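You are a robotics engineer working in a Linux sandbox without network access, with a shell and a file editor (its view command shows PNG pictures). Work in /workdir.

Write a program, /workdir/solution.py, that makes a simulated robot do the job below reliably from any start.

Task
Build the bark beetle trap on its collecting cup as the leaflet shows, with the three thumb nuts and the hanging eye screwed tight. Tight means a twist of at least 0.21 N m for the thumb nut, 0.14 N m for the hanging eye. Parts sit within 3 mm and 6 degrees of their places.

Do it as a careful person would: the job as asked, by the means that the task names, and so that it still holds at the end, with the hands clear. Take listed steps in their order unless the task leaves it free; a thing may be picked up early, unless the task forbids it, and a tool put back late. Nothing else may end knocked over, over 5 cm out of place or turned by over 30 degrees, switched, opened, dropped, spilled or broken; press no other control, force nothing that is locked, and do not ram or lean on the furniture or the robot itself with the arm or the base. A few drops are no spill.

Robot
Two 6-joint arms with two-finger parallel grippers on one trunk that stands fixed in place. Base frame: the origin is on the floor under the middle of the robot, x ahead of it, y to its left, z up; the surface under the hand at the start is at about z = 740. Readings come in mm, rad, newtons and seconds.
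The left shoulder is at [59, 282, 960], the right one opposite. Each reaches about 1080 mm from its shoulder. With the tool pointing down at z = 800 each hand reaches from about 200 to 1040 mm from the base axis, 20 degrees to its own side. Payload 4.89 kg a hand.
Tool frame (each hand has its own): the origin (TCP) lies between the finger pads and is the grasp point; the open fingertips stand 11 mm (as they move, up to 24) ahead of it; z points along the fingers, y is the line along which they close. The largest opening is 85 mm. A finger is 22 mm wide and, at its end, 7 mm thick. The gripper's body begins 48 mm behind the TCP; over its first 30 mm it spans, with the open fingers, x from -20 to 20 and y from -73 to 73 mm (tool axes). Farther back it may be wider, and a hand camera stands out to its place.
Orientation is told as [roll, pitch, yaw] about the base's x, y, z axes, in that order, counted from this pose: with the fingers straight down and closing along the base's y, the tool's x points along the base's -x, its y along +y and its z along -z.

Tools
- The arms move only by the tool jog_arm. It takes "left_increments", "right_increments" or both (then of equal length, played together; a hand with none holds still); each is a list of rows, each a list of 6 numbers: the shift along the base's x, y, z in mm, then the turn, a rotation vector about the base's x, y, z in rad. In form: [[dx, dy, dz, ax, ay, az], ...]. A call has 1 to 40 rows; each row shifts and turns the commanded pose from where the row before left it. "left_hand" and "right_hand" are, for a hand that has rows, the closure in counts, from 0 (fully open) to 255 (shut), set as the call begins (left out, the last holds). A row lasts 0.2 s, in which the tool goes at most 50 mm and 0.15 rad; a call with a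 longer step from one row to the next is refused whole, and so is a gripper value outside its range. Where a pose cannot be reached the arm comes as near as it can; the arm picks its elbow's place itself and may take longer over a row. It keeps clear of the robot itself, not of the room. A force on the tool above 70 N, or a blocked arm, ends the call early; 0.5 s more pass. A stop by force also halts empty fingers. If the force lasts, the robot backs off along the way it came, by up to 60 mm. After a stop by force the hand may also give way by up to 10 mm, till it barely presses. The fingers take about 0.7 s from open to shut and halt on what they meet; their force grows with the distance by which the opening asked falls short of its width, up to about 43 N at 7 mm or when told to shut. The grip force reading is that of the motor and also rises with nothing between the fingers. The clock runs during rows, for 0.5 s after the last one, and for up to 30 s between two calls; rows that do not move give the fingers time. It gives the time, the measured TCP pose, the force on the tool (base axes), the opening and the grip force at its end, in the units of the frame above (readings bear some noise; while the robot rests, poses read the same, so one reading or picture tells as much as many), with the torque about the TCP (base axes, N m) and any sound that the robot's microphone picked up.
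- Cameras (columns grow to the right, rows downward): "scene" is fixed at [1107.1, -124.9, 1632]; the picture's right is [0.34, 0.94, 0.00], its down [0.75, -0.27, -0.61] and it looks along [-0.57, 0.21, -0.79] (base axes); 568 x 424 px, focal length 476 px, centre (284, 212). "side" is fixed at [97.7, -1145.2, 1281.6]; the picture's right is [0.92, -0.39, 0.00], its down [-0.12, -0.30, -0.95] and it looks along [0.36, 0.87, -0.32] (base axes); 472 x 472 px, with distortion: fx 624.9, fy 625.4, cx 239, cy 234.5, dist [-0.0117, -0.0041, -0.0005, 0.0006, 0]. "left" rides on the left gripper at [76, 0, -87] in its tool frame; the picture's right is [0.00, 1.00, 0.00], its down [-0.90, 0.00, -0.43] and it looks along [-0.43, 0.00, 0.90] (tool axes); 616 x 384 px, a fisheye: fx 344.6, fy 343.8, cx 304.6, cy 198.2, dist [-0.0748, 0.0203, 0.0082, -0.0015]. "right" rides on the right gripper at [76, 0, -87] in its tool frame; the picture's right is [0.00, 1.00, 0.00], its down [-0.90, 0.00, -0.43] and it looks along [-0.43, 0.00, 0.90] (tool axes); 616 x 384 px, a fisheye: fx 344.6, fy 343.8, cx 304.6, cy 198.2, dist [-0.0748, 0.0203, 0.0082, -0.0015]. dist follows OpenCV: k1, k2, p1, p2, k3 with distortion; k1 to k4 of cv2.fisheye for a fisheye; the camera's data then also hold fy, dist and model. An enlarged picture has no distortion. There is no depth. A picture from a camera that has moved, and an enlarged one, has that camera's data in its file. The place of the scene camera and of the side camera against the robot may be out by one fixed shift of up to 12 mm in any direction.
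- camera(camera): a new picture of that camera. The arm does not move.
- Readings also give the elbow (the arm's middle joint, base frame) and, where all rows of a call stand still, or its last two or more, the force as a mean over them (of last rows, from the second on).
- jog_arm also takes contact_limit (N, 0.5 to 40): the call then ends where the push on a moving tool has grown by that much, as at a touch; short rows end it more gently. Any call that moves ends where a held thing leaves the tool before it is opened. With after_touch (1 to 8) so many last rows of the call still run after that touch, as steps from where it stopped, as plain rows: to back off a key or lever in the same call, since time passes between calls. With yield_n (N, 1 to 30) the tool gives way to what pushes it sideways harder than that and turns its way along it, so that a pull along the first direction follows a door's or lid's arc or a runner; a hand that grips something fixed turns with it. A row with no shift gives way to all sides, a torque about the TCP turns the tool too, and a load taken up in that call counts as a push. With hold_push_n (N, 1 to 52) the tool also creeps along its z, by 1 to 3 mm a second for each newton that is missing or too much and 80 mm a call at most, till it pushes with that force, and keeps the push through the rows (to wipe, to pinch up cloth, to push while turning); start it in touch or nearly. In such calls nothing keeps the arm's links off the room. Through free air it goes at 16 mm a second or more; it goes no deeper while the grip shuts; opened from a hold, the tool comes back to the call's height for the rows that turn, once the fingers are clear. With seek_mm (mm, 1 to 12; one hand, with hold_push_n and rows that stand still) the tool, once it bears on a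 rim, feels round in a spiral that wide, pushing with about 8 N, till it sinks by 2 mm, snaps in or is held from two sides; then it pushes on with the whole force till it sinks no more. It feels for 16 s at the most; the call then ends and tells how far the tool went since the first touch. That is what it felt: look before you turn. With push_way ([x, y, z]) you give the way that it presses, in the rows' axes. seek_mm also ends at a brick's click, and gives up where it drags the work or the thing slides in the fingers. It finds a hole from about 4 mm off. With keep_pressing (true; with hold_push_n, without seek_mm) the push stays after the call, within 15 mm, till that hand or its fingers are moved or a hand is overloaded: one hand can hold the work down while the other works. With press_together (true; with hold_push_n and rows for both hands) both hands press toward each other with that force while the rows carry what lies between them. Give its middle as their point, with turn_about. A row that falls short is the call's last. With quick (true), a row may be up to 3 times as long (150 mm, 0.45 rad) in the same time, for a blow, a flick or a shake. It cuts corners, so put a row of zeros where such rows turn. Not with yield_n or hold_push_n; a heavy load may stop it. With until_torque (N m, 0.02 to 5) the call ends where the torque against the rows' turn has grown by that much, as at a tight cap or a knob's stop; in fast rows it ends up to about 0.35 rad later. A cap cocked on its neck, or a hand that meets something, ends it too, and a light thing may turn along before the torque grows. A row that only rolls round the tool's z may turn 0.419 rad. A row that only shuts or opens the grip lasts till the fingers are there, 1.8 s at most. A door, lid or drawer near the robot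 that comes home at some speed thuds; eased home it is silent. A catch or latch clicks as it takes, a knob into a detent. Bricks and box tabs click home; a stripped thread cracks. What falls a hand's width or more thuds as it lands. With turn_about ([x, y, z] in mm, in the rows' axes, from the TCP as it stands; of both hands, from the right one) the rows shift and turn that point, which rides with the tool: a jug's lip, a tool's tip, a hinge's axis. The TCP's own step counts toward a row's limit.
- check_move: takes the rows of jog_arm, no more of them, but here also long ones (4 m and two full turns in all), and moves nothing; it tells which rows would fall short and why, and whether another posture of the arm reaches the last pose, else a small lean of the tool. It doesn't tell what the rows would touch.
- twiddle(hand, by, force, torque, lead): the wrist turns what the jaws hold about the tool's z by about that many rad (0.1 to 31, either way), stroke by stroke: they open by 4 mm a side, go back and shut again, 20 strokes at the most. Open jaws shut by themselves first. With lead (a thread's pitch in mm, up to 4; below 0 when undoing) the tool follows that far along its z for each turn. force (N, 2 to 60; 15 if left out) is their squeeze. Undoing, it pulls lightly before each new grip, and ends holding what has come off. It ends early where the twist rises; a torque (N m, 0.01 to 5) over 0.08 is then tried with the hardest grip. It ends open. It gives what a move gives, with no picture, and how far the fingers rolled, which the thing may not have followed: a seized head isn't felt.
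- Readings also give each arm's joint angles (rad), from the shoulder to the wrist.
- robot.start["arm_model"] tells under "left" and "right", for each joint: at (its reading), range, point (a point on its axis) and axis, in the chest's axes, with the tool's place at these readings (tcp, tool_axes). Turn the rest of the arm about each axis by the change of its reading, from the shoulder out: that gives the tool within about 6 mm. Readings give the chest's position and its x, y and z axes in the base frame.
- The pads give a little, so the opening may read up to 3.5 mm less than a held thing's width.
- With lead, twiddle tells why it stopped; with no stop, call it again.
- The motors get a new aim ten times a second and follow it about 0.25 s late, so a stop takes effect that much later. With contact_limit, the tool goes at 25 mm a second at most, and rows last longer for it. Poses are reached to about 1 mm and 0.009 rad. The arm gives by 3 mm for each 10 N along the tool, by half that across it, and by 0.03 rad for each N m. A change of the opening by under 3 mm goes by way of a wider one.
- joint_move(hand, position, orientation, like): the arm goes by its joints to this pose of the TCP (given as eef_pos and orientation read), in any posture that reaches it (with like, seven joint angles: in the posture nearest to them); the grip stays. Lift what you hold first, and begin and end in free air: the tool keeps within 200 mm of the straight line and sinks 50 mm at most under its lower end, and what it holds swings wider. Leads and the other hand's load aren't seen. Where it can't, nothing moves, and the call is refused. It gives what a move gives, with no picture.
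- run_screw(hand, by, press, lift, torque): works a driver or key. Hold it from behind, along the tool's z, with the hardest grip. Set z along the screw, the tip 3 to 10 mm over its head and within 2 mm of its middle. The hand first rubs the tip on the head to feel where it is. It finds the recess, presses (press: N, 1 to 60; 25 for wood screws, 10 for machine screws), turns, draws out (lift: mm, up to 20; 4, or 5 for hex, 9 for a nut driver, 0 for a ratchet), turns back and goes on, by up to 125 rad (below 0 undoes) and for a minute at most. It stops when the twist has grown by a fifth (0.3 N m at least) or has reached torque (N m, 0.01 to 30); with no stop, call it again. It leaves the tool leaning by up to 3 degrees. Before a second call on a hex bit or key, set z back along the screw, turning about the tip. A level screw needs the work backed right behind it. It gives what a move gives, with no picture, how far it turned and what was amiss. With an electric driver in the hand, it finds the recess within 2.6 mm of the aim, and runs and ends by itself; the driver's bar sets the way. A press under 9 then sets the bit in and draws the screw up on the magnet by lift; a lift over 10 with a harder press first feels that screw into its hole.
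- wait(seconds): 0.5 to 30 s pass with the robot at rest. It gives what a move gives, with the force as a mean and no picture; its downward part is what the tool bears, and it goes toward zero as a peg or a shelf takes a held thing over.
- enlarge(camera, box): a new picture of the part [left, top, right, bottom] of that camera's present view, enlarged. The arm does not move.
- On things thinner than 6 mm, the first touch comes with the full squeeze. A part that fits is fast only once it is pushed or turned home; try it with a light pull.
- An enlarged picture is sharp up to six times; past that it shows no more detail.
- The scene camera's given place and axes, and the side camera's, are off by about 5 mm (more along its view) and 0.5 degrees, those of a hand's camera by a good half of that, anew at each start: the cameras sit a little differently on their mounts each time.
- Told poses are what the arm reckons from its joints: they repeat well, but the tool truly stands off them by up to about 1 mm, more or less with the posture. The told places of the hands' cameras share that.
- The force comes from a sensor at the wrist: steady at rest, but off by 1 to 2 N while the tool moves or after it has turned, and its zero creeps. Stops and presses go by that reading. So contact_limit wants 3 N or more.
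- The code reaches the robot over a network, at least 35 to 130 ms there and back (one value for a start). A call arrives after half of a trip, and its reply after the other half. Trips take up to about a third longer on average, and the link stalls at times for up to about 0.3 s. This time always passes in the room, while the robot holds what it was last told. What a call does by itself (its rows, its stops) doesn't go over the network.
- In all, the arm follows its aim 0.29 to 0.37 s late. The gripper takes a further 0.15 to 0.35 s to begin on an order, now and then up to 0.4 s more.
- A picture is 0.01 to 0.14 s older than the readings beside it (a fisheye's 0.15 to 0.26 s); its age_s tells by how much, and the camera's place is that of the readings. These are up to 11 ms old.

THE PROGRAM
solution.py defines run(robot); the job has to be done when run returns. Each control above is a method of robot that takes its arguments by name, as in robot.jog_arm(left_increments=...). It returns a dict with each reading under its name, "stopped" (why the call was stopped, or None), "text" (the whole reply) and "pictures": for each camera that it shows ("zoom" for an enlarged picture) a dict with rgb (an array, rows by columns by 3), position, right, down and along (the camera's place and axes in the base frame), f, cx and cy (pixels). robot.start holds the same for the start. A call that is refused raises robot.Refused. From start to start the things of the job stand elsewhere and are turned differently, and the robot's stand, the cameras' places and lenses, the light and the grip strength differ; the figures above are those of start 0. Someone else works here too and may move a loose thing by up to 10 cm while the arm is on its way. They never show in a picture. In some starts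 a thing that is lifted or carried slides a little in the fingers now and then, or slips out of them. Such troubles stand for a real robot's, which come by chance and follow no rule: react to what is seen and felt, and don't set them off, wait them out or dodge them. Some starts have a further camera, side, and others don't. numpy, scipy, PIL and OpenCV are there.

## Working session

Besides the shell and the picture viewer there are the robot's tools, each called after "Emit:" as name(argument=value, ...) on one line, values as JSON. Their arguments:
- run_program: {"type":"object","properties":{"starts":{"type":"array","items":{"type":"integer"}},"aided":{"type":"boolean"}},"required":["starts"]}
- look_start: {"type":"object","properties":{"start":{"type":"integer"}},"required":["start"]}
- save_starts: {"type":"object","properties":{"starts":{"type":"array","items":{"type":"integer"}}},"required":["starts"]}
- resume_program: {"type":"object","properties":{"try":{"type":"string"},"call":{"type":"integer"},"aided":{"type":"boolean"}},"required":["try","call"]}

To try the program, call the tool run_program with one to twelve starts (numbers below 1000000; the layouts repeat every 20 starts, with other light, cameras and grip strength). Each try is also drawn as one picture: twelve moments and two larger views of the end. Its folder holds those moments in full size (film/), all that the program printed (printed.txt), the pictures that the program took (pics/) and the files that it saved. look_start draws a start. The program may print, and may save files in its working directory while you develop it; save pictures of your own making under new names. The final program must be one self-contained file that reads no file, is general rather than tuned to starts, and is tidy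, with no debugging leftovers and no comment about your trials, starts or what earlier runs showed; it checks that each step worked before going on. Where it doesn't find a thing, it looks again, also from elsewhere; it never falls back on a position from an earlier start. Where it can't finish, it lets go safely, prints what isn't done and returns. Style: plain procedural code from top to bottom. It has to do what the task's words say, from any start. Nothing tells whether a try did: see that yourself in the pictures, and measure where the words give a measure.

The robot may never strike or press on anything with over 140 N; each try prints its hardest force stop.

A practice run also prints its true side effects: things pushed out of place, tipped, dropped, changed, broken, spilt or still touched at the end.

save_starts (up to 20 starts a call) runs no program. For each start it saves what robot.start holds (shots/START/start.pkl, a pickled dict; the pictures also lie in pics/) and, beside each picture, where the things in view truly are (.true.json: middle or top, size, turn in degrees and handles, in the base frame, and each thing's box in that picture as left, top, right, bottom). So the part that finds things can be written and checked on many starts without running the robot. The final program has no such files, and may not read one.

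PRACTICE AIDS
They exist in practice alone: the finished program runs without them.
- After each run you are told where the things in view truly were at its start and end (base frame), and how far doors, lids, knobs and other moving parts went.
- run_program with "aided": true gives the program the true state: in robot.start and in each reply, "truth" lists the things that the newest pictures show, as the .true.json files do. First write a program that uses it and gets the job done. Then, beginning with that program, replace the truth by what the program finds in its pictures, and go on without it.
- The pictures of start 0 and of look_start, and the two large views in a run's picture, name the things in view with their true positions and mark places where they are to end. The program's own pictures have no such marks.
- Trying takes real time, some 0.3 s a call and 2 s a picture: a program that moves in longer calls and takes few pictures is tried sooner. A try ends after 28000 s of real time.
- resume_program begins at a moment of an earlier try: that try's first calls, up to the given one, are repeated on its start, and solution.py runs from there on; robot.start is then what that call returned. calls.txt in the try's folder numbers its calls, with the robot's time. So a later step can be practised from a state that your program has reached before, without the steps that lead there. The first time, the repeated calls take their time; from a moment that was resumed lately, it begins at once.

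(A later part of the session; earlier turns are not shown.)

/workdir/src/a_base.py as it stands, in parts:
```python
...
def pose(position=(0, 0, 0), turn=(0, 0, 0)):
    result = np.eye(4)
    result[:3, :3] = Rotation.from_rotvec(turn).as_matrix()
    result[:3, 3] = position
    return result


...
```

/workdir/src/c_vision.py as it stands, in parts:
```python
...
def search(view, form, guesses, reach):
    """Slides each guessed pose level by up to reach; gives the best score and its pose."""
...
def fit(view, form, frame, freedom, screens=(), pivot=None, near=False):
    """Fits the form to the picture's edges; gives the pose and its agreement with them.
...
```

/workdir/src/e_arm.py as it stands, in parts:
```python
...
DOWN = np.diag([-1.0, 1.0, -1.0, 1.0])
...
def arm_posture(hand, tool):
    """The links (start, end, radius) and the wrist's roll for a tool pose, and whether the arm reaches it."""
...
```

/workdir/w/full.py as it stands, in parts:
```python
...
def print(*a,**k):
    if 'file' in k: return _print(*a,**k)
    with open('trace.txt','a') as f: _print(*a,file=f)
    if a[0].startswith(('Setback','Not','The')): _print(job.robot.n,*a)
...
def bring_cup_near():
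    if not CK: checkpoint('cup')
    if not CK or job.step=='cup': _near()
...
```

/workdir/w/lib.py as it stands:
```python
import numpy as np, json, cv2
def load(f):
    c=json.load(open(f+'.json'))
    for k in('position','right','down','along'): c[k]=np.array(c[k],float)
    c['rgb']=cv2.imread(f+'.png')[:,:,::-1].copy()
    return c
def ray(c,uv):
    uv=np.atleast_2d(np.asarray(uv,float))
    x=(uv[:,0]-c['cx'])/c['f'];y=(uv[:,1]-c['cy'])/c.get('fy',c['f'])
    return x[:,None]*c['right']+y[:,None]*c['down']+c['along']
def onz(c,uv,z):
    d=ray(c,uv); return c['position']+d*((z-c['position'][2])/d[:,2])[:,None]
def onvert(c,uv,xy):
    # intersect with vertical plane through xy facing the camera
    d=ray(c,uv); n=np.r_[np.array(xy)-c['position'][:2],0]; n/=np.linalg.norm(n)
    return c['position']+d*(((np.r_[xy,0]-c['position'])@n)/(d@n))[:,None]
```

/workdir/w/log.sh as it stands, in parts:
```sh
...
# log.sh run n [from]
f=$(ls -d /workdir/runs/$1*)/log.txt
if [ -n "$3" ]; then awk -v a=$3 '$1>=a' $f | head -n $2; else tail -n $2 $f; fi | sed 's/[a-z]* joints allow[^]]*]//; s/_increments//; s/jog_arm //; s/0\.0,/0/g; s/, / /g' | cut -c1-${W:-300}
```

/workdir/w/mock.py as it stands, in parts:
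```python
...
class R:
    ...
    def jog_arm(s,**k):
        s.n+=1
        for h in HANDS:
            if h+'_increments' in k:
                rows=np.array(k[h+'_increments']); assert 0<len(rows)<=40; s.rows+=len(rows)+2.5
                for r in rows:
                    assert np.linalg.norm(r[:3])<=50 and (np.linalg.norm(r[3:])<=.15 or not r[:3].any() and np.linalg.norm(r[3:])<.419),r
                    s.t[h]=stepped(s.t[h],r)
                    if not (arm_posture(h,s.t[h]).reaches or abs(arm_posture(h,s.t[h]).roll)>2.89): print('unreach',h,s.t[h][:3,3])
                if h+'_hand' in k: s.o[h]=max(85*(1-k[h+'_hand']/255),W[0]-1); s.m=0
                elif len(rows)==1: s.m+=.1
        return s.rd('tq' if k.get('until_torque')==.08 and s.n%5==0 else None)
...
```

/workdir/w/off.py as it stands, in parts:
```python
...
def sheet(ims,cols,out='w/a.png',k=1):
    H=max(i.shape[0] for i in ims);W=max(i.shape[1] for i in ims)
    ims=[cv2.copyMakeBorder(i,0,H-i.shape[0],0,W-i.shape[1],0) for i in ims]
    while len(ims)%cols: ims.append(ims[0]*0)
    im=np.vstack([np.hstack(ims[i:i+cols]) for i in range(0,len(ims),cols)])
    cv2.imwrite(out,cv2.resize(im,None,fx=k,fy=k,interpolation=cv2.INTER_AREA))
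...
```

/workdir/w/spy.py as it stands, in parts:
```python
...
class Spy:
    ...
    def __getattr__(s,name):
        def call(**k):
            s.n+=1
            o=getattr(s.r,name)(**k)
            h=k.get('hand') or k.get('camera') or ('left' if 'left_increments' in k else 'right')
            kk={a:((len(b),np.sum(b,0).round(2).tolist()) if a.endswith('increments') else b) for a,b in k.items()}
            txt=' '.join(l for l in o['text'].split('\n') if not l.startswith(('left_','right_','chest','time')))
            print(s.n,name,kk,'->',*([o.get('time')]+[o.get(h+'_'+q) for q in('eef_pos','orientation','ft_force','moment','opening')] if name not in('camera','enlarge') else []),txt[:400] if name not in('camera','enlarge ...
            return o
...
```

View /workdir/runs/022_start40/film.png

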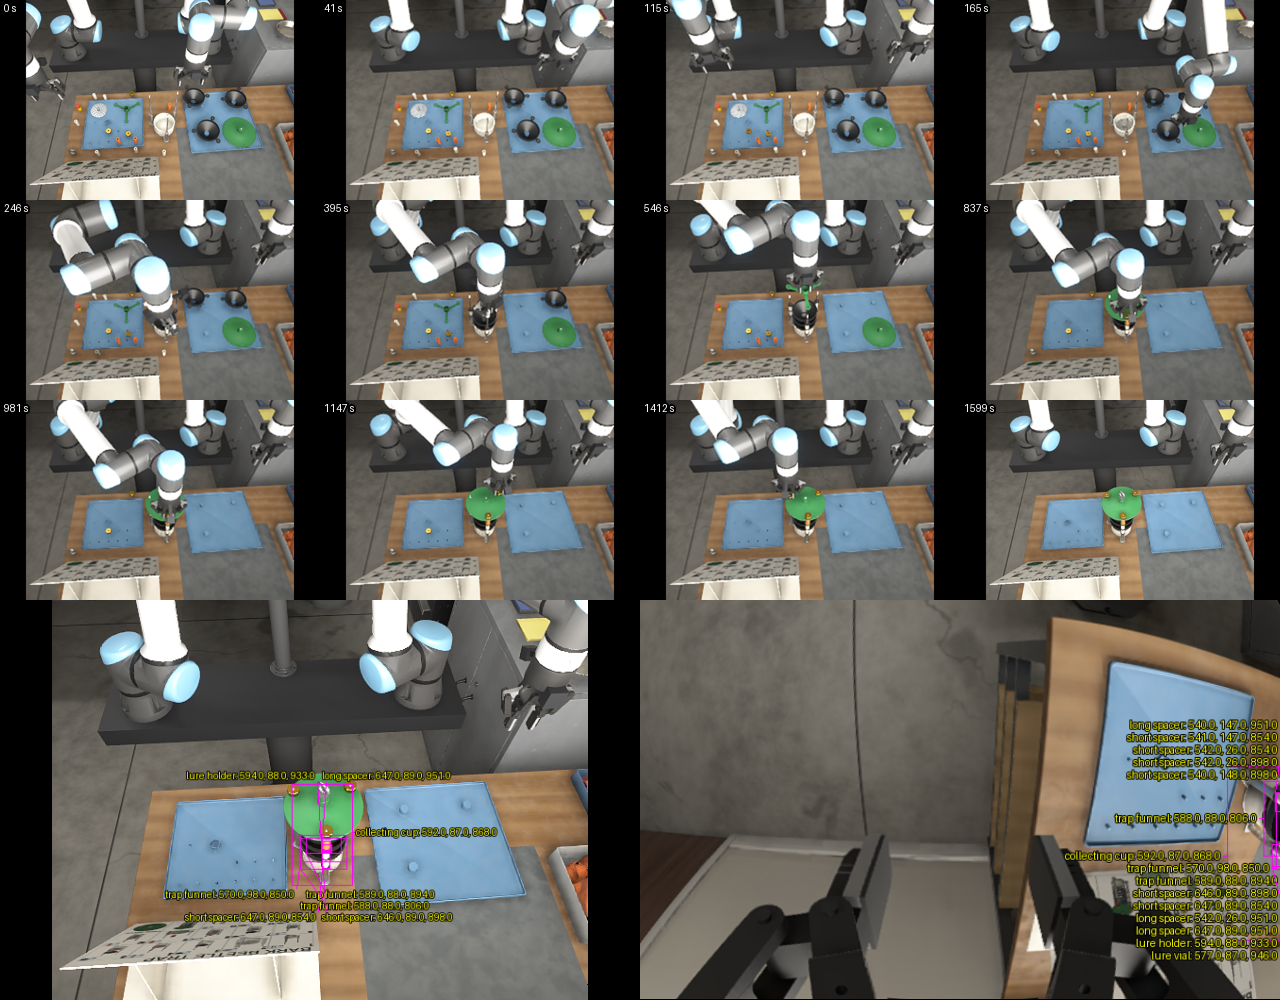

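```bash
cd /workdir && cat > w/l.py <<'E'
import sys,re,glob,ast
import numpy as np
# l.py run from to : merged compact log
d=glob.glob('/workdir/runs/'+sys.argv[1])[0]; a,b=int(sys.argv[2]),int(sys.argv[3])
T={}; n=0
for l in open(d+'/trace.txt'):
    m=re.match(r'\s+fit(\d+)_\d+_(\S+) (.*)',l)
    if m: n=int(m[1]); T.setdefault(n,[]).append(m[2].replace('<genexpr>','g')+' '+re.sub(r'\s+',' ',m[3]).replace('0.','.'))
    elif not l.startswith('checkpoint'):
        m=re.search(r'call (\d+)',l); n=int(m[1]) if m else n; T.setdefault(n,[]).append('## '+l.strip()[:400])
f=lambda v,p=1:' '.join(('%.*f'%(p,x)).replace('0.','.',1) if abs(x)<1 and p>1 else '%.*f'%(p,x) for x in v)
for l in open(d+'/log.txt'):
    m=re.match(r'(\d+) (\w+) (\{.*?\}) -> ?(.*)',l); i=int(m[1])
    if not a<=i<=b: continue
    k=ast.literal_eval(m[3])
    if m[2] in('camera','enlarge'): print(i,'pic',' | '.join(T.get(i,[]))); continue
    h='left' if 'left_increments' in k or k.get('hand')=='left' else 'right'; r=k.pop(h+'_increments',(0,[0]*6)); c=k.pop(h+'_hand',None)
    q=re.match(r'(\S+) (\[.*?\]) (\[.*?\]) (\[.*?\]) (\[.*?\]) (\S+) ?(.*)',m[4]); P,O,F,M=[ast.literal_eval(q[j]) for j in(2,3,4,5)]
    t=re.sub(r'[a-z]* joints allow[^]]*]','',q[7]); t=re.sub(r'the commanded pose is now the measured one|\((left|right) hand\)|stopped in','',t).strip()
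    print(i,h[0].upper(),f'{r[0]}x[{f(r[1][:3],0)}|{r[1][5]:.2f}]',f'o{85-c/3:.0f}' if c is not None else '',*[f'{x[:2]}{y}' for x,y in k.items()],'>',f(P),'|',f(O,2),'F',f(F,0),'M',f(M,2),'o',q[6],t[:150],' | '.join(T.get(i,[])))
E
python3 w/l.py 022_start40 368 508 | grep -v ' o42 ' | cut -c1-190 | awk 'NR<75'
```

```text
368 pic confirm_seat .63 [ .29 .47 -1.68 -2.94 3.03 -3.9 ] | ## Fitted: roof. | ## install nut call 368 real 1441
369 L 16x[-107 400 15|-0.08]  > 471.5 500.1 1097.0 | .00 .01 .00 F -1 0 -1 M -.05 -.18 -.01 o 38.1  
370 R 13x[138 421 -15|0.35] o85 > 606.3 -79.9 1085.7 | .00 -.00 .34 F 0 0 -0 M -.01 -.01 -.01 o 85.3  
371 R 10x[0 -0 -235|0.00]  > 606.7 -80.7 849.8 | .00 .00 .34 F 0 1 -0 M -.09 .03 .00 o 85.3  
372 pic locate .98 [ .59 -.46 -1.05 3.96 -7.22 214.66]
373 R 2x[-0 -0 0|0.04] o40 > 606.5 -80.7 849.9 | .01 -.01 .39 F 1 1 -0 M -.12 .08 -.01 o 40.5  
374 R 3x[1 1 -59|0.00]  > 606.9 -79.6 791.2 | .01 -.01 .39 F 0 0 0 M -.03 .02 -.01 o 40.5  
375 R 8x[0 -0 -16|0.00]  co5.0 > 607.2 -79.4 774.9 | .01 -.01 .39 F 0 -0 0 M .07 .04 .00 o 40.5  
376 R 1x[0 0 0|0.00] o0 > 607.2 -79.4 775.0 | .01 -.01 .39 F 0 0 0 M .03 .04 .01 o 27.5  
377 R 12x[0 0 310|0.00]  > 607.0 -79.2 1085.5 | .01 -.01 .39 F -0 -0 -2 M .06 -.04 -.01 o 27.5  
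378 R 8x[53 195 0|0.22]  > 660.0 115.8 1085.1 | .01 -.00 .60 F 1 -0 -1 M .05 .11 .00 o 27.5  
379 R 3x[0 -0 -44|0.00]  > 660.2 115.7 1041.5 | .01 -.00 .60 F 0 -0 -0 M .03 .03 .00 o 27.5  
380 pic g .93 [ -.17 -.07 -.16 -.99 4.96 181.11] | g .93 [ -.19 -.07 -.14 -.68 4.88 181.36]
381 pic g .49 [-.41 .29 -.04 -1.14 .66 -3.84] | g .49 [-.43 .32 -.04 -1.02 .72 -3.76]
382 pic measure_trap .93 [ .06 .01 .01 -. -. .02]
383 R 3x[-13 -8 -11|0.18]  > 647.4 107.1 1030.2 | .01 -.00 .78 F 1 1 -1 M -.04 .16 -.01 o 27.5  
384 R 12x[-0 0 -17|0.00]  co4.0 > 647.0 106.9 1016.6 | .01 -.00 .78 F -0 -0 1 M .02 -.06 .01 o 27.5 row 12 : the force on the tool changed by as much as was asked; the commanded pose now lie
385 pic g .91 [ .07 .01 .05 6.63 -3. 7.93] | g .91 [ .08 .01 .04 7.41 -2.89 8.47]
386 R 13x[-0 -0 -0|-1.50]  un0.1 > 646.6 107.1 1016.4 | .01 -.01 -.71 F -2 0 -2 M -.15 -.19 .06 o 27.5  
387 R 1x[0 0 0|0.00] o40 > 646.6 107.1 1016.4 | .01 -.01 -.72 F -3 -0 -2 M -.05 -.36 .03 o 39.4  
388 R 3x[0 0 68|0.00]  > 646.9 107.2 1085.0 | .01 -.01 -.72 F -3 -0 -3 M -.07 -.27 .01 o 39.4  
389 pic confirm_seat .96 [ -.3 -.33 -.52 -7.31 -7.35 -17.47]
391 R 3x[0 0 -56|-0.00]  > 646.4 106.5 1028.4 | .01 -.01 -.74 F -3 -0 -2 M -.04 -.39 .04 o 41.5  
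393 pic centre_on .93 [ .37 .1 .32 .02 -.02 -165.36]
394 R 6x[1 1 -12|0.00]  co6.0 > 647.4 107.3 1016.1 | .01 .00 -2.83 F 0 -0 1 M .03 .05 .00 o 41.5  
395 R 17x[0 0 -1|-5.78] o24 un0.08 > 646.8 107.5 1015.4 | .00 .00 -.75 F -6 -1 -3 M -.03 -.62 .02 o 25.8 row 14 : the torque grew by the amount asked; 
397 pic centre_on .93 [ .01 .08 -.76 -2.65 .37 -123.23]
398 R 2x[1 -0 0|-0.00]  co6.0 > 647.2 107.4 1015.5 | .01 .00 -2.84 F 0 -0 1 M .06 -.01 -.01 o 41.5  
399 R 17x[0 0 -1|-5.78] o24 un0.08 > 647.0 107.4 1014.9 | .00 .00 -1.14 F -6 -1 -3 M -.18 -.58 .06 o 27.5 row 15 : the torque grew by the amount asked; 
401 pic centre_on .91 [ .02 .01 -.71 -1.36 .44 -92.42]
402 R 2x[0 -0 -0|0.00]  co6.0 > 647.0 107.4 1015.0 | .00 .00 3.07 F -0 -0 -0 M .01 -.01 .00 o 42.5  
403 R 16x[0 0 -1|-5.41] o24 un0.08 > 647.1 107.0 1014.5 | -.00 .01 -.48 F -4 -1 -2 M -.03 -.49 .02 o 27.5 row 12 : the torque grew by the amount asked; 
405 pic centre_on .91 [ -.19 -.29 -.47 -1.05 .78 -123.17]
406 R 2x[0 0 -0|0.00]  co6.0 > 647.0 107.0 1014.7 | -.00 .00 -3.09 F 0 -0 0 M .02 .00 .00 o 42.5  
407 R 16x[0 0 -1|-5.53] o24 un0.08 > 646.9 107.3 1013.3 | -.00 .00 .16 F -4 -1 -2 M -.04 -.43 .03 o 25.8 row 11 : the torque grew by the amount asked; 
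409 pic centre_on .93 [ .13 .39 -.39 1.01 .89 151.78]
410 R 2x[0 0 1|0.00]  co6.0 > 647.0 107.4 1013.6 | -.00 .00 -2.97 F -0 0 0 M -.03 -.02 .00 o 41.5  
411 R 16x[0 0 -1|-5.65] o24 un0.08 > 647.1 107.4 1013.0 | -.01 .01 -.44 F -5 -1 -2 M -.03 -.59 .06 o 25.8 row 13 : the torque grew by the amount asked; 
413 pic centre_on .93 [ -.05 -.12 -.99 1.59 -.3 173.9 ]
414 R 2x[0 -0 0|-0.00]  co6.0 > 647.0 107.5 1013.5 | .00 .00 -3.02 F 1 -1 -0 M .09 .11 .00 o 41.5  
415 R 16x[0 0 -1|-5.60] o24 un0.08 > 647.1 107.3 1012.9 | -.00 .00 .02 F -4 -1 -2 M -.08 -.41 .04 o 27.5 row 11 : the torque grew by the amount asked; 
417 pic centre_on .93 [ .09 .05 -.25 1.42 .46 138.39]
418 R 2x[0 -0 -0|-0.00]  co6.0 > 647.2 107.4 1013.2 | -.01 -.00 -3.11 F 0 -0 0 M .06 .08 .00 o 42.5  
419 R 16x[0 0 -1|-5.51] o24 un0.08 > 647.1 107.3 1011.7 | -.01 .00 -.25 F -5 0 -2 M -.22 -.54 .05 o 27.5 row 12 : the torque grew by the amount asked; 
421 pic centre_on .90 [ -.03 -.12 -.71 2.08 1.11 152.98]
422 R 2x[0 0 0|-0.00]  co6.0 > 646.9 107.2 1011.7 | -.01 .00 -2.85 F 0 0 -0 M -.04 .01 .00 o 42.5  
423 R 3x[0 0 -0|-0.02] o0 > 647.4 107.1 1012.9 | -.01 .00 -2.87 F -0 0 2 M -.04 -.07 .03 o 27.5  
424 R 1x[0 0 0|-0.04]  > 647.4 107.1 1012.9 | -.01 .00 -2.91 F 0 -0 2 M .01 .01 .02 o 27.5  
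425 R 1x[0 0 0|-0.04]  > 647.4 107.1 1012.9 | -.01 .00 -2.96 F 1 1 2 M -.09 .05 .02 o 27.5  
426 R 1x[0 0 0|-0.04]  > 647.4 107.1 1012.9 | -.01 .00 -3.01 F -0 0 2 M -.06 -.05 .03 o 27.5  
427 R 1x[0 0 0|-0.04]  > 647.4 107.1 1012.8 | -.01 .00 -3.05 F 0 -0 2 M .02 .00 .04 o 27.5  
429 pic centre_on .93 [ .2 .13 -.01 1.09 .49 143.66]
430 R 2x[-0 0 1|-0.00]  co6.0 > 647.4 108.1 1012.6 | -.01 .00 -3.05 F -0 -0 0 M .01 -.02 -.01 o 42.2  
431 R 28x[0 0 -1|-5.57] o24 un0.08 > 647.3 108.0 1012.1 | -.01 .00 .24 F -3 -1 -2 M -.02 -.34 .02 o 27.5 row 17 : the torque grew by the amount asked; 
433 pic centre_on .91 [ .33 .57 -.34 1.06 .52 143.67]
434 R 2x[0 0 -1|-0.00]  co6.0 > 647.3 107.9 1011.2 | -.01 .00 -2.90 F 0 0 -0 M -.04 .02 .00 o 42.5  
435 R 3x[0 0 -0|-0.02] o0 > 647.4 107.8 1011.3 | -.01 .00 -2.91 F 0 -0 0 M .01 .02 .03 o 27.5  
436 R 1x[0 0 0|-0.04]  > 647.4 107.8 1011.3 | -.01 .00 -2.96 F 1 -0 0 M .03 .10 .03 o 27.5  
437 R 1x[0 0 0|-0.04]  > 647.4 107.8 1011.3 | -.01 .00 -3.00 F 0 0 -0 M .00 .07 .03 o 27.5  
438 R 1x[0 0 0|-0.04]  > 647.4 107.8 1011.3 | -.01 .00 -3.05 F 0 0 0 M -.03 .06 .03 o 27.5  
439 R 1x[0 0 0|-0.04]  > 647.4 107.8 1011.3 | -.01 .00 -3.10 F 0 -1 0 M .09 .01 .02 o 27.5  
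441 pic centre_on .92 [ -.07 .05 -.08 .98 .81 133.62]
442 R 2x[0 0 0|0.00]  co6.0 > 647.4 107.8 1011.3 | -.01 .00 -3.10 F 0 0 0 M .00 .01 .00 o 42.2  
443 R 28x[0 0 -1|-5.53] o24 un0.08 > 648.1 108.6 1010.9 | -.01 .01 -.14 F -4 -1 -2 M -.07 -.41 .04 o 27.5 row 20 : the torque grew by the amount asked; 
445 pic centre_on .93 [ .46 .37 -.57 1.3 -.23 149.42]
446 R 2x[0 -0 -0|-0.00]  co6.0 > 648.0 108.5 1011.3 | -.01 .01 3.01 F 0 0 0 M .00 .01 .00 o 42.5  
447 R 3x[0 0 -0|-0.02] o0 > 647.9 108.3 1011.3 | -.01 .01 3.00 F 0 -0 3 M .01 .06 .02 o 27.5  
448 R 1x[0 0 0|-0.04]  > 647.9 108.3 1011.3 | -.01 .01 2.95 F 0 -0 2 M .04 .00 .01 o 27.5  
449 R 1x[0 0 0|-0.04]  > 647.9 108.3 1011.3 | -.01 .01 2.91 F 0 -0 3 M .05 .02 .02 o 27.5  
450 R 1x[0 0 0|-0.04]  > 647.9 108.3 1011.3 | -.01 .01 2.86 F 0 -0 3 M .04 .00 .02 o 27.5  
451 R 1x[0 0 0|-0.04]  > 647.9 108.3 1011.3 | -.01 .01 2.82 F 1 -0 4 M .05 .07 .02 o 27.5  
453 pic centre_on .90 [ -.1 .21 .01 1.78 .25 155.34]
454 R 2x[0 0 1|-0.00]  co6.0 > 648.4 109.0 1010.9 | -.01 .01 -2.94 F -0 0 -0 M .00 -.02 .00 o 42.2  
455 R 28x[0 0 -1|-5.68] o24 un0.08 > 647.8 108.7 1010.5 | -.01 .01 .36 F -3 -0 -2 M -.08 -.28 .00 o 25.8 row 17 : the torque grew by the amount asked; 
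```

```bash
cd /workdir && cat > w/rd.py <<'E'
exec(open('/workdir/w/off.py').read())
import re,ast
def readlog(d):
    out=[]
    for l in open('/workdir/runs/'+d+'/log.txt'):
        m=re.match(r'(\d+) (\w+) (\{.*?\}) -> ?(.*)',l); i=int(m[1])
        if m[2] in('camera','enlarge'): continue
        k=ast.literal_eval(m[3]); h='left' if 'left_increments' in k or k.get('hand')=='left' else 'right'
        q=re.match(r'(\S+) (\[.*?\]) (\[.*?\]) (\[.*?\]) (\[.*?\]) (\S+) ?(.*)',m[4]); P,O,F,M=[np.array(ast.literal_eval(q[j])) for j in(2,3,4,5)]
        T=pose(P,Rotation.from_euler('xyz',O).as_rotvec())@DOWN
        out.append(SimpleNamespace(i=i,h=h,k=k,T=T,F=F,M=M,o=float(q[6]),t=float(q[1]),txt=q[7],roll=arm_posture(h,T).roll))
    return out
E
cat > w/t.py <<'E'
exec(open('/workdir/w/rd.py').read())
ims=[]
for s in (40,41,45,49,57):
    L=[r for r in readlog(f'022_start{s}') if r.h=='right' and (r.T[2,3]>1070 or r.o>38)]
    row=[]
    for key,sc in (('F',12),('M',120)):
        im=np.full((200,600,3),255,np.uint8); cv2.line(im,(0,100),(600,100),(200,)*3); cv2.line(im,(300,0),(300,200),(200,)*3)
        for r in L:
            v=getattr(r,key).copy()
            if key=='M': v[2]*=4
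            for j,c in enumerate([(0,0,255),(0,160,0),(255,0,0)]): cv2.circle(im,(int(300+r.roll*95),int(100-v[j]*sc)),2,c,-1)
        cv2.putText(im,f'{s} {key}',(3,15),0,.5,0); ims.append(im)
sheet(ims,2)
E
python3 w/t.py; sed -n '392p;396p' runs/022_start40/log.txt | cut -c1-600
```

```text
392 jog_arm {'right_increments': (12, [0.0, 0.0, 0.0, -0.02, 0.02, 4.19]), 'right_hand': 129} -> 804.4 [646.5, 106.5, 1028.8] [0.009, 0.004, -2.835] [2.1, 0.4, 0.3] [0.05, 0.21, -0.04] 41.5 right joints allow a turn about the tool's z of: [5.934, -0.175]
396 jog_arm {'right_increments': (12, [0.0, 0.0, 0.0, -0.0, 0.0, 4.19]), 'right_hand': 129} -> 815.4 [646.7, 107.4, 1015.5] [0.005, 0.0, -2.841] [0.3, 0.2, -1.0] [-0.02, 0.05, -0.01] 41.5 right joints allow a turn about the tool's z of: [5.934, -0.175]
```

View /workdir/w/a.png

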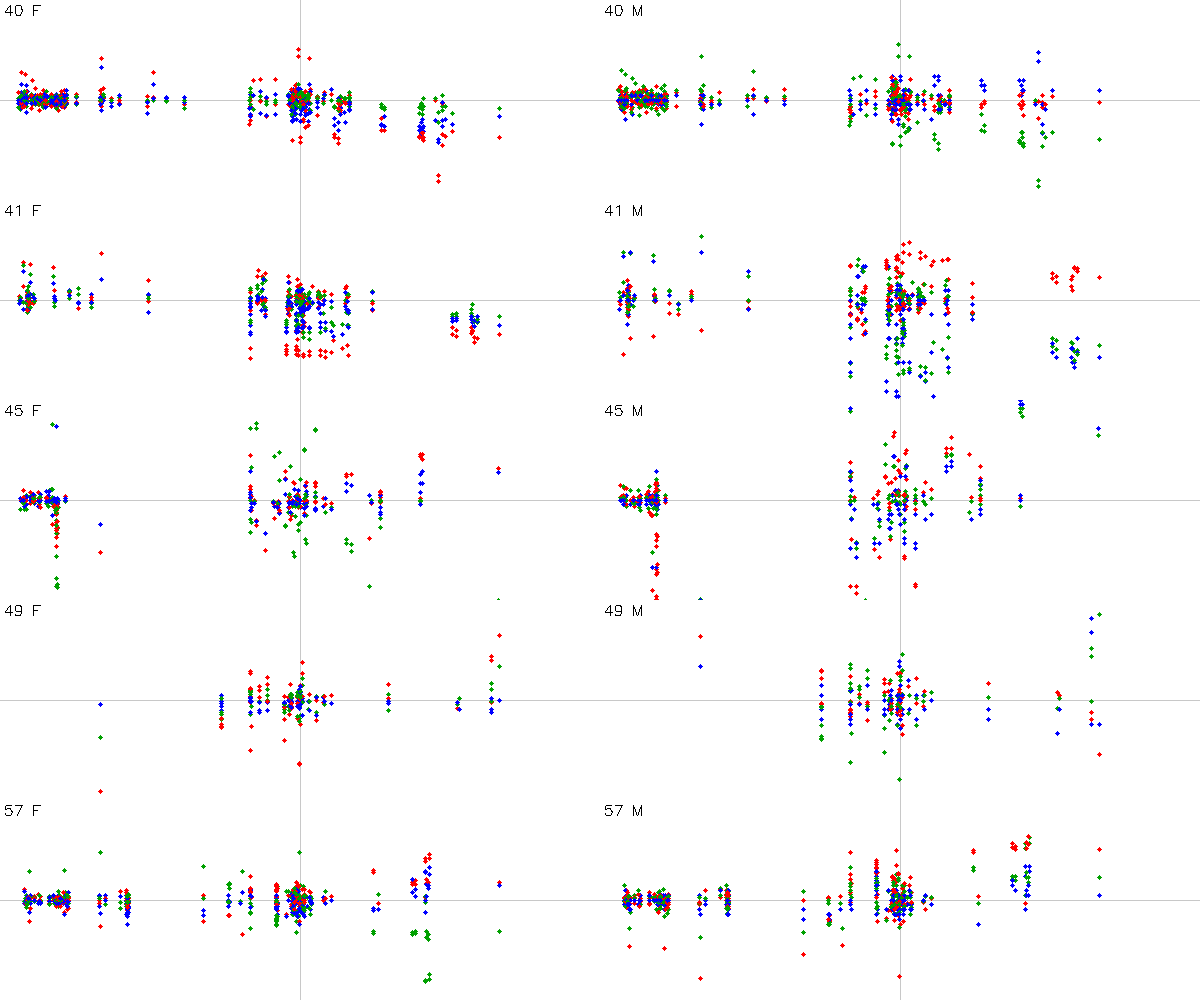

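```bash
cd /workdir && python3 w/l.py 022_start49 395 426 | cut -c1-170; echo; python3 w/l.py 022_start41 394 448 | cut -c1-150
```

```text
395 pic g .49 [ .97 .5 -.06 -.13 .41 -3.9 ] | g .49 [ .98 .52 -.07 .01 .38 -3.98]
396 pic measure_trap .96 [ .17 -.2 .01 . . -.4 ]
397 L 3x[-12 7 -10|-0.18]  > 711.5 137.0 1030.5 | .00 -.01 -.66 F 1 -1 -2 M .17 .20 .03 o 28.1  
398 L 12x[-0 -0 -17|0.00]  co4.0 > 711.5 137.3 1017.1 | .00 -.01 -.66 F -1 2 0 M -.03 -.02 .01 o 28.1 row 10 : the force on the tool changed by as much as was asked; the 
399 pic g .87 [ . -. .09 2.77 3.16 -.57] | g .87 [-.02 -. .11 3.27 2.97 -.11]
400 L 13x[-1 -0 0|-1.50]  un0.1 > 710.6 137.1 1017.0 | -.00 -.00 -2.16 F 1 0 -2 M .22 .28 .08 o 28.1  
401 L 1x[0 0 0|0.00] o40 > 710.7 136.9 1017.4 | -.00 -.00 -2.16 F 2 -1 -1 M .17 .29 .05 o 40.0  
402 L 3x[0 0 68|0.00]  > 710.4 136.9 1085.1 | -.00 -.00 -2.16 F 2 -0 -1 M .13 .28 .05 o 40.0  
403 pic confirm_seat .95 [ -.23 .89 .06 -1.58 3.42 -2.24]
404 L 2x[-0 2 0|-0.00] o42 > 709.9 139.0 1084.8 | .01 -.01 -2.16 F 2 -1 -1 M .21 .34 .04 o 42.0  
405 L 3x[0 0 -56|0.00]  > 709.9 139.1 1029.5 | .00 -.01 -2.16 F 2 -1 -0 M .15 .34 .05 o 42.0  
406 L 3x[0 0 0|0.52] o42 > 709.8 139.2 1029.5 | -.00 -.01 -1.63 F 1 -1 -0 M .13 .22 .03 o 42.0  
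407 pic centre_on .92 [ -.09 .28 .09 -.6 1.68 176.81]
408 L 6x[1 -1 -13|-0.00]  co6.0 > 711.0 137.9 1016.5 | .00 .00 -1.64 F 0 0 -0 M -.08 .07 .01 o 42.0  
409 L 13x[0 0 -1|-4.32] o24 un0.08 > 710.5 137.7 1016.5 | .00 -.00 3.00 F -1 2 1 M .12 .11 .05 o 27.5 left hand out of reach, approached as far as the arm can: row 7 (row
410 L 2x[0 0 0|0.00] o42 > 711.1 136.8 1015.2 | .00 -.00 3.00 F 0 -1 -0 M .13 .08 .01 o 42.0  
411 pic centre_on .90 [ .57 -.41 -.55 1.55 .98 188.38]
412 L 2x[0 1 1|-0.00]  co6.0 > 710.4 137.7 1016.4 | .00 -.00 3.00 F 0 0 0 M -.01 .01 .00 o 42.0  
413 L 17x[0 0 -1|-5.96] o24 un0.08 > 710.4 137.7 1016.5 | -.00 -.00 3.00 F -1 2 0 M .07 .04 -.01 o 27.5 left hand out of reach, approached as far as the arm can: row 3 (r
414 L 2x[0 0 0|0.00] o42 > 711.0 136.9 1015.7 | -.00 -.00 3.00 F -0 0 -0 M -.05 .00 .00 o 42.0  
415 pic centre_on .88 [ -.05 .2 -.02 1.57 -.26 189.48]
416 L 2x[0 1 0|-0.00]  co6.0 > 710.5 137.7 1016.9 | -.00 -.00 3.00 F 0 -0 -0 M .07 .01 -.01 o 42.0  
417 L 17x[0 0 -1|-5.96] o24 un0.08 > 710.5 137.9 1016.9 | -.01 -.00 3.00 F -1 3 3 M .01 .08 -.01 o 27.5 left hand out of reach, approached as far as the arm can: row 3 (r
418 L 2x[0 0 0|0.00] o42 > 710.5 138.0 1016.9 | -.01 -.00 3.00 F 0 0 0 M -.02 .04 .01 o 42.0  
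419 pic centre_on .87 [ -.16 -.14 -.01 1.28 -.85 181.81]
420 L 2x[0 0 -1|0.00]  co6.0 > 710.8 137.0 1015.2 | -.01 -.00 3.00 F -0 -0 -0 M .08 -.05 -.01 o 42.0  
421 L 17x[0 0 -1|-5.96] o24 un0.08 > 710.6 137.1 1015.6 | -.01 .01 3.00 F 1 4 3 M -.01 -.04 -.02 o 27.5 left hand out of reach, approached as far as the arm can: row 3 (r
422 L 2x[0 0 0|0.00] o42 > 710.7 138.0 1015.1 | -.01 .01 3.00 F -0 0 0 M -.05 -.04 -.01 o 42.0  
423 pic centre_on .90 [ -.06 .06 .19 .77 .24 183.47] | ## Setback: the thumb nut does not run down its thread.
424 L 2x[0 0 1|-0.00]  co6.0 > 710.3 136.4 1016.2 | -.01 .01 3.00 F 0 0 0 M .01 .06 .00 o 42.0  
425 L 3x[0 0 68|0.00]  > 710.6 136.3 1084.3 | -.01 .01 3.00 F 0 -0 -0 M .01 .02 -.02 o 42.0  
426 L 3x[-0 0 0|0.17] o42 > 710.7 136.3 1084.2 | -.01 .01 -3.11 F 0 -0 0 M .04 .05 -.02 o 42.0  

394 R 12x[-0 0 -17|-0.00]  co4.0 > 582.0 57.2 1017.0 | -.00 -.01 .23 F 0 -0 0 M .07 .02 .01 o 27.5 row 11 : the force on the tool changed by as much a
395 pic g .92 [-.1 -.01 .18 .78 -3.28 -5.1 ] | g .92 [-.16 -.01 .26 1.27 -4.89 -5.46]
396 R 13x[0 0 0|-1.50]  un0.1 > 582.1 57.2 1017.0 | -.00 -.01 -1.26 F -1 0 -3 M .08 -.24 -.09 o 27.5  
397 R 1x[0 0 0|0.00] o40 > 582.2 57.3 1016.9 | -.00 -.01 -1.26 F -3 -0 -2 M .08 -.36 -.10 o 40.3  
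398 R 3x[0 0 68|0.00]  > 581.8 56.9 1085.3 | .00 -.01 -1.26 F -2 -1 -2 M .20 -.36 -.13 o 40.3  
399 pic confirm_seat .97 [ .53 .2 -.6 -9.81 -3.08 3.88]
400 R 2x[-0 -1 0|0.01] o42 > 582.3 55.6 1085.2 | -.01 -.01 -1.25 F -2 -1 -2 M .17 -.35 -.12 o 42.5  
401 R 3x[0 0 -56|0.00]  > 582.6 55.6 1028.4 | -.01 -.01 -1.25 F -3 -1 -1 M .11 -.40 -.10 o 42.5  
402 R 13x[0 0 0|4.71] o42 > 582.3 55.4 1028.9 | .01 -.00 -2.82 F 3 3 2 M -.45 .40 .09 o 42.5  
403 pic centre_on .92 [ .29 -.15 .65 .58 .12 178.44]
404 R 6x[0 1 -12|-0.00]  co6.0 > 582.9 56.4 1016.4 | -.00 -.00 -2.82 F 1 -0 -1 M .06 .15 .01 o 42.5  
405 R 17x[0 0 -1|-5.81] o24 un0.08 > 582.3 56.8 1015.1 | -.00 -.01 -2.35 F -8 -2 -4 M .63 -1.08 -.24 o 25.9  
406 R 16x[0 0 0|5.76] o42 > 582.6 56.8 1016.0 | .00 -.01 -2.87 F -0 0 0 M -.04 -.02 .00 o 42.5  
407 pic centre_on .92 [ .6 1.05 -1.51 -1.44 .66 -116.1 ]
408 R 2x[1 1 -1|-0.00]  co6.0 > 583.0 57.6 1014.8 | .00 -.01 -2.87 F -0 -0 -0 M .01 -.05 .02 o 42.5  
409 R 17x[0 0 -1|-5.76] o24 un0.08 > 583.2 57.9 1014.1 | -.01 -.01 -2.35 F -8 -4 -4 M .60 -1.00 -.25 o 27.5  
410 R 16x[0 0 0|5.76] o42 > 583.1 57.8 1014.6 | -.00 -.01 -2.87 F -0 0 -0 M -.01 -.04 .00 o 41.9  
411 pic centre_on .91 [ .17 .06 -1.1 -1.27 .19 -113.48]
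412 R 2x[0 0 -0|-0.00]  co6.0 > 583.1 57.8 1014.6 | -.00 -.01 -2.88 F -0 0 0 M .00 -.05 -.01 o 41.9  
413 R 17x[0 0 -1|-5.76] o24 un0.08 > 583.5 57.5 1012.7 | -.00 -.01 -2.35 F -8 -4 -4 M .56 -.98 -.26 o 27.5  
414 R 16x[0 0 0|5.76] o42 > 583.9 57.5 1013.8 | .00 -.01 -2.88 F 0 0 -0 M -.05 .02 -.01 o 41.9  
415 pic centre_on .91 [ .66 -.2 -.5 -2.1 1.72 -124.02]
416 R 2x[0 -0 -0|-0.00]  co6.0 > 583.9 57.5 1013.8 | .00 -.01 -2.88 F -0 0 0 M -.02 -.01 .00 o 41.9  
417 R 17x[0 0 -1|-5.76] o24 un0.08 > 583.7 57.5 1012.6 | -.00 -.00 -2.35 F -6 -3 -4 M .65 -.94 -.25 o 25.9  
418 R 16x[0 0 0|5.76] o42 > 583.6 57.5 1012.9 | -.00 -.00 -2.87 F 1 0 0 M -.01 .09 .01 o 41.6  
419 pic centre_on .92 [ .09 .01 -.78 -1.13 .21 -117.58]
420 R 2x[1 0 -0|-0.00]  co6.0 > 584.6 57.1 1012.8 | -.00 -.00 -2.87 F 0 -1 0 M .09 .03 .00 o 41.6  
421 R 17x[0 0 -1|-5.76] o24 un0.08 > 583.8 57.2 1012.0 | -.00 -.00 -2.36 F -8 -3 -4 M .50 -1.07 -.21 o 25.9  
422 R 16x[0 0 0|5.76] o42 > 584.6 57.8 1012.0 | .00 -.01 -2.88 F -1 1 -0 M -.14 -.09 .00 o 42.5  
423 pic centre_on .92 [ .68 -.06 -1.34 .07 1.06 128.46]
424 R 2x[0 -0 -0|-0.00]  co6.0 > 584.6 57.8 1012.1 | .00 -.01 -2.88 F 0 -0 0 M .01 .00 -.01 o 42.5  
425 R 29x[0 0 -1|-5.75] o24 un0.08 > 584.5 56.9 1010.6 | -.00 -.00 -2.35 F -6 -3 -4 M .66 -.93 -.23 o 27.5  
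426 R 16x[0 0 0|5.76] o42 > 584.6 56.9 1010.6 | -.00 -.01 -2.87 F 0 -1 -0 M .10 .01 .01 o 41.9  
427 pic centre_on .91 [ .39 -.56 -.7 .08 1.55 141.94]
428 R 2x[1 -1 0|-0.00]  co6.0 > 585.3 56.5 1010.6 | -.00 -.01 -2.87 F 0 0 -0 M -.06 .05 .00 o 41.9  
429 R 29x[0 0 -1|-5.77] o24 un0.08 > 585.5 57.2 1010.5 | -.00 -.00 1.25 F -3 -2 0 M .10 -.21 -.09 o 27.5 row 13 : the torque grew by the amount asked;
430 R 7x[0 0 0|2.09] o42 > 585.5 57.5 1010.6 | -.00 -.01 -2.94 F -0 0 0 M -.05 -.05 .00 o 41.9  
431 pic centre_on .91 [ .66 .31 -.24 .44 1.65 134.6 ] | ## The thumb nut is tight at 0.33 N m. | ## Fitted: thumb nut.
432 R 2x[0 0 -0|-0.00]  co6.0 > 585.5 57.4 1010.6 | -.00 -.01 -2.94 F 0 -0 0 M .02 .01 .01 o 41.9  
433 R 3x[0 0 -0|-0.02] o0 > 585.5 57.5 1010.7 | -.00 -.01 -2.95 F 0 -0 0 M .04 .01 .12 o 27.5  
434 R 1x[0 0 0|-0.04]  > 585.5 57.5 1010.6 | -.00 -.01 -3.00 F -0 -0 -0 M .04 -.03 .14 o 27.5  
435 R 1x[0 0 0|-0.04]  > 585.5 57.5 1010.6 | -.00 -.01 -3.04 F -0 0 0 M -.01 -.04 .07 o 27.5  
436 R 1x[0 0 0|-0.04]  > 585.4 57.5 1010.6 | -.00 -.01 -3.09 F 0 -0 1 M .06 .07 .06 o 27.2  
437 R 1x[0 0 0|-0.04]  > 585.4 57.5 1010.6 | -.00 -.01 -3.14 F 0 -0 0 M .03 .00 -.02 o 26.8  
438 R 1x[0 0 0|-0.04]  > 585.4 57.5 1010.7 | -.00 -.01 3.09 F 0 0 1 M -.03 .09 -.11 o 26.5  
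439 R 1x[0 0 0|-0.04]  > 585.4 57.5 1010.7 | -.00 -.01 3.06 F -0 0 -0 M -.03 -.01 -.05 o 25.9  
440 R 1x[0 0 0|-0.04]  > 585.4 57.5 1010.7 | -.00 -.01 3.02 F -0 -0 0 M .03 -.03 .14 o 25.9  
441 R 1x[0 0 0|-0.04]  > 586.0 57.4 1010.7 | -.00 -.01 2.97 F 0 -0 0 M .07 -.03 .19 o 25.9  
442 R 1x[0 0 0|-0.04]  > 586.0 57.4 1010.7 | -.00 -.01 2.93 F 0 -0 -0 M .04 .06 .20 o 25.9  
443 R 1x[0 0 0|-0.04]  > 586.0 57.4 1010.7 | -.00 -.01 2.88 F 0 -1 0 M .07 .01 .24 o 25.9  
444 R 1x[0 0 0|-0.04]  > 586.0 57.5 1010.7 | -.00 -.01 2.84 F 0 0 0 M -.05 .07 .23 o 25.9  
445 R 1x[0 0 0|-0.04]  > 586.0 57.5 1010.7 | -.00 -.01 2.79 F 0 -0 0 M .04 .04 .25 o 25.9  
446 R 1x[0 0 0|-0.04]  > 586.0 57.5 1010.7 | -.00 -.01 2.75 F 0 -0 0 M .01 .02 .34 o 25.9  
447 R 1x[0 0 0|0.00] o42 > 586.0 57.5 1010.7 | -.00 -.01 2.74 F 0 -1 0 M .07 .01 .00 o 41.9  
448 R 6x[0 0 75|0.00]  > 585.7 57.4 1085.7 | -.00 -.00 2.74 F 0 -0 -0 M .05 .03 .00 o 41.9  ## install nut call 448 real 2674
```

```bash
cd /workdir && grep -n "joints allow" runs/022_start49/log.txt | grep left_incr | sed -E 's/^[0-9]+:([0-9]+) .*\] \[([-0-9., ]+)\] \[[-0-9., ]+\] \[[-0-9., ]+\] .*allow.*: (\[.*\]).*/\1 \2 \3/' | awk '{print $1,$4,$5,$6}' | sed -n '1,60p' | paste - - - - ; sed -n '409p' runs/022_start49/log.txt; python3 -c "
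import pickle,glob
for f in sorted(glob.glob('shots/*/start.pkl'))[:20]:
    s=pickle.load(open(f,'rb')); print(f,s['left_joint angles'],s['right_joint angles'],s['arm_model']['left']['range'][-1],s['arm_model']['right']['range'][-1],s['chest position'])
" | head -5
```

```text
1 0.0 [3.142, -2.793]	3 0.001 [3.316, -2.793]	8 0.0 [3.142, -2.793]	14 0.002 [3.142, -2.793]
20 0.0 [2.793, -3.142]	26 0.0 [2.793, -3.142]	32 0.0 [2.793, -3.142]	39 1.779 [5.061, -0.873]
41 -0.312 [2.967, -2.967]	43 -2.41 [0.873, -5.061]	45 0.0 [2.443, -3.491]	53 0.037 [3.316, -2.793]
54 0.037 [3.316, -2.793]	56 0.046 [3.316, -2.793]	57 0.046 [3.316, -2.793]	58 0.046 [3.316, -2.793]
59 0.047 [3.316, -2.793]	60 0.049 [3.316, -2.618]	61 0.049 [3.316, -2.618]	62 0.049 [3.316, -2.618]
64 0.0 [2.443, -3.491]	85 -0.051 [2.967, -3.142]	86 -0.058 [2.967, -3.142]	88 -0.038 [2.967, -3.142]
89 -0.038 [2.967, -3.142]	90 -0.038 [2.967, -3.142]	91 -0.038 [2.967, -3.142]	92 -0.038 [2.967, -3.142]
93 -0.92 [2.443, -3.665]	94 -0.918 [2.443, -3.665]	97 -0.909 [2.269, -3.665]	98 -0.909 [2.269, -3.665]
99 -0.909 [2.269, -3.665]	101 -0.909 [2.269, -3.665]	102 -0.901 [2.269, -3.665]	103 -0.901 [2.269, -3.665]
105 0.0 [2.443, -3.491]	126 -0.871 [2.269, -3.665]	127 -0.869 [2.269, -3.665]	129 -0.869 [2.269, -3.665]
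130 -0.869 [2.269, -3.665]	131 -0.869 [2.269, -3.665]	132 -0.869 [2.269, -3.665]	133 -0.869 [2.269, -3.665]
134 -0.462 [2.967, -3.142]	135 -0.462 [2.967, -3.142]	139 -0.456 [2.967, -3.142]	140 -0.457 [2.967, -3.142]
141 -0.457 [2.967, -3.142]	142 -0.457 [2.967, -3.142]	143 -0.457 [2.967, -3.142]	145 -0.007 [2.443, -3.491]
166 0.223 [3.142, -2.793]	167 0.223 [3.142, -2.793]	169 0.241 [3.142, -2.793]	170 0.241 [3.142, -2.793]
171 0.241 [3.142, -2.793]	172 0.239 [3.142, -2.793]	173 0.241 [3.142, -2.793]	174 -0.644 [2.618, -3.316]
409 jog_arm {'left_increments': (13, [0.0, 0.0, -0.7, 0.0, -0.0, -4.32]), 'until_torque': 0.08, 'left_hand': 182} -> 791.7 [710.5, 137.7, 1016.5] [0.0, -0.002, 3.004] [-0.8, 1.8, 0.6] [0.12, 0.11, 0.05] 27.5 left hand out of reach, approached as far as the arm can: row 7 (row 7: joint 6 at its end (1 is at the shoulder); short by 1.0 mm and 0.314 rad) left joints allow a turn about the tool's z of: [0.0, -6.109]
shots/0/start.pkl [0.005, 0.222, 0.0, 1.546, 1.766, 1.573, 0.002] [-0.065, 0.035, 0.0, 1.854, 1.888, 1.571, -0.066] [-3.05433, 3.05433] [-3.05433, 3.05433] [-0.0, -0.0, 960.0]
shots/1/start.pkl [0.037, 0.129, 0.0, 1.546, 1.676, 1.571, 0.037] [0.115, 0.138, 0.0, 1.749, 1.885, 1.569, 0.115] [-3.05433, 3.05433] [-3.05433, 3.05433] [0.1, 0.0, 959.8]
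shots/10/start.pkl [0.279, 0.155, 0.0, 1.716, 1.871, 1.571, 0.279] [-0.155, 0.325, 0.0, 1.468, 1.792, 1.571, -0.154] [-3.05433, 3.05433] [-3.05433, 3.05433] [-0.0, 0.0, 960.1]
shots/11/start.pkl [0.175, 0.25, 0.0, 1.475, 1.723, 1.571, 0.175] [-0.063, 0.148, 0.0, 1.737, 1.885, 1.571, -0.063] [-3.05433, 3.05433] [-3.05433, 3.05433] [0.1, -0.2, 960.0]
shots/12/start.pkl [0.372, 0.244, 0.0, 1.588, 1.836, 1.574, 0.372] [-0.211, 0.209, 0.0, 1.625, 1.833, 1.571, -0.209] [-3.05433, 3.05433] [-3.05433, 3.05433] [0.1, -0.1, 960.0]
```

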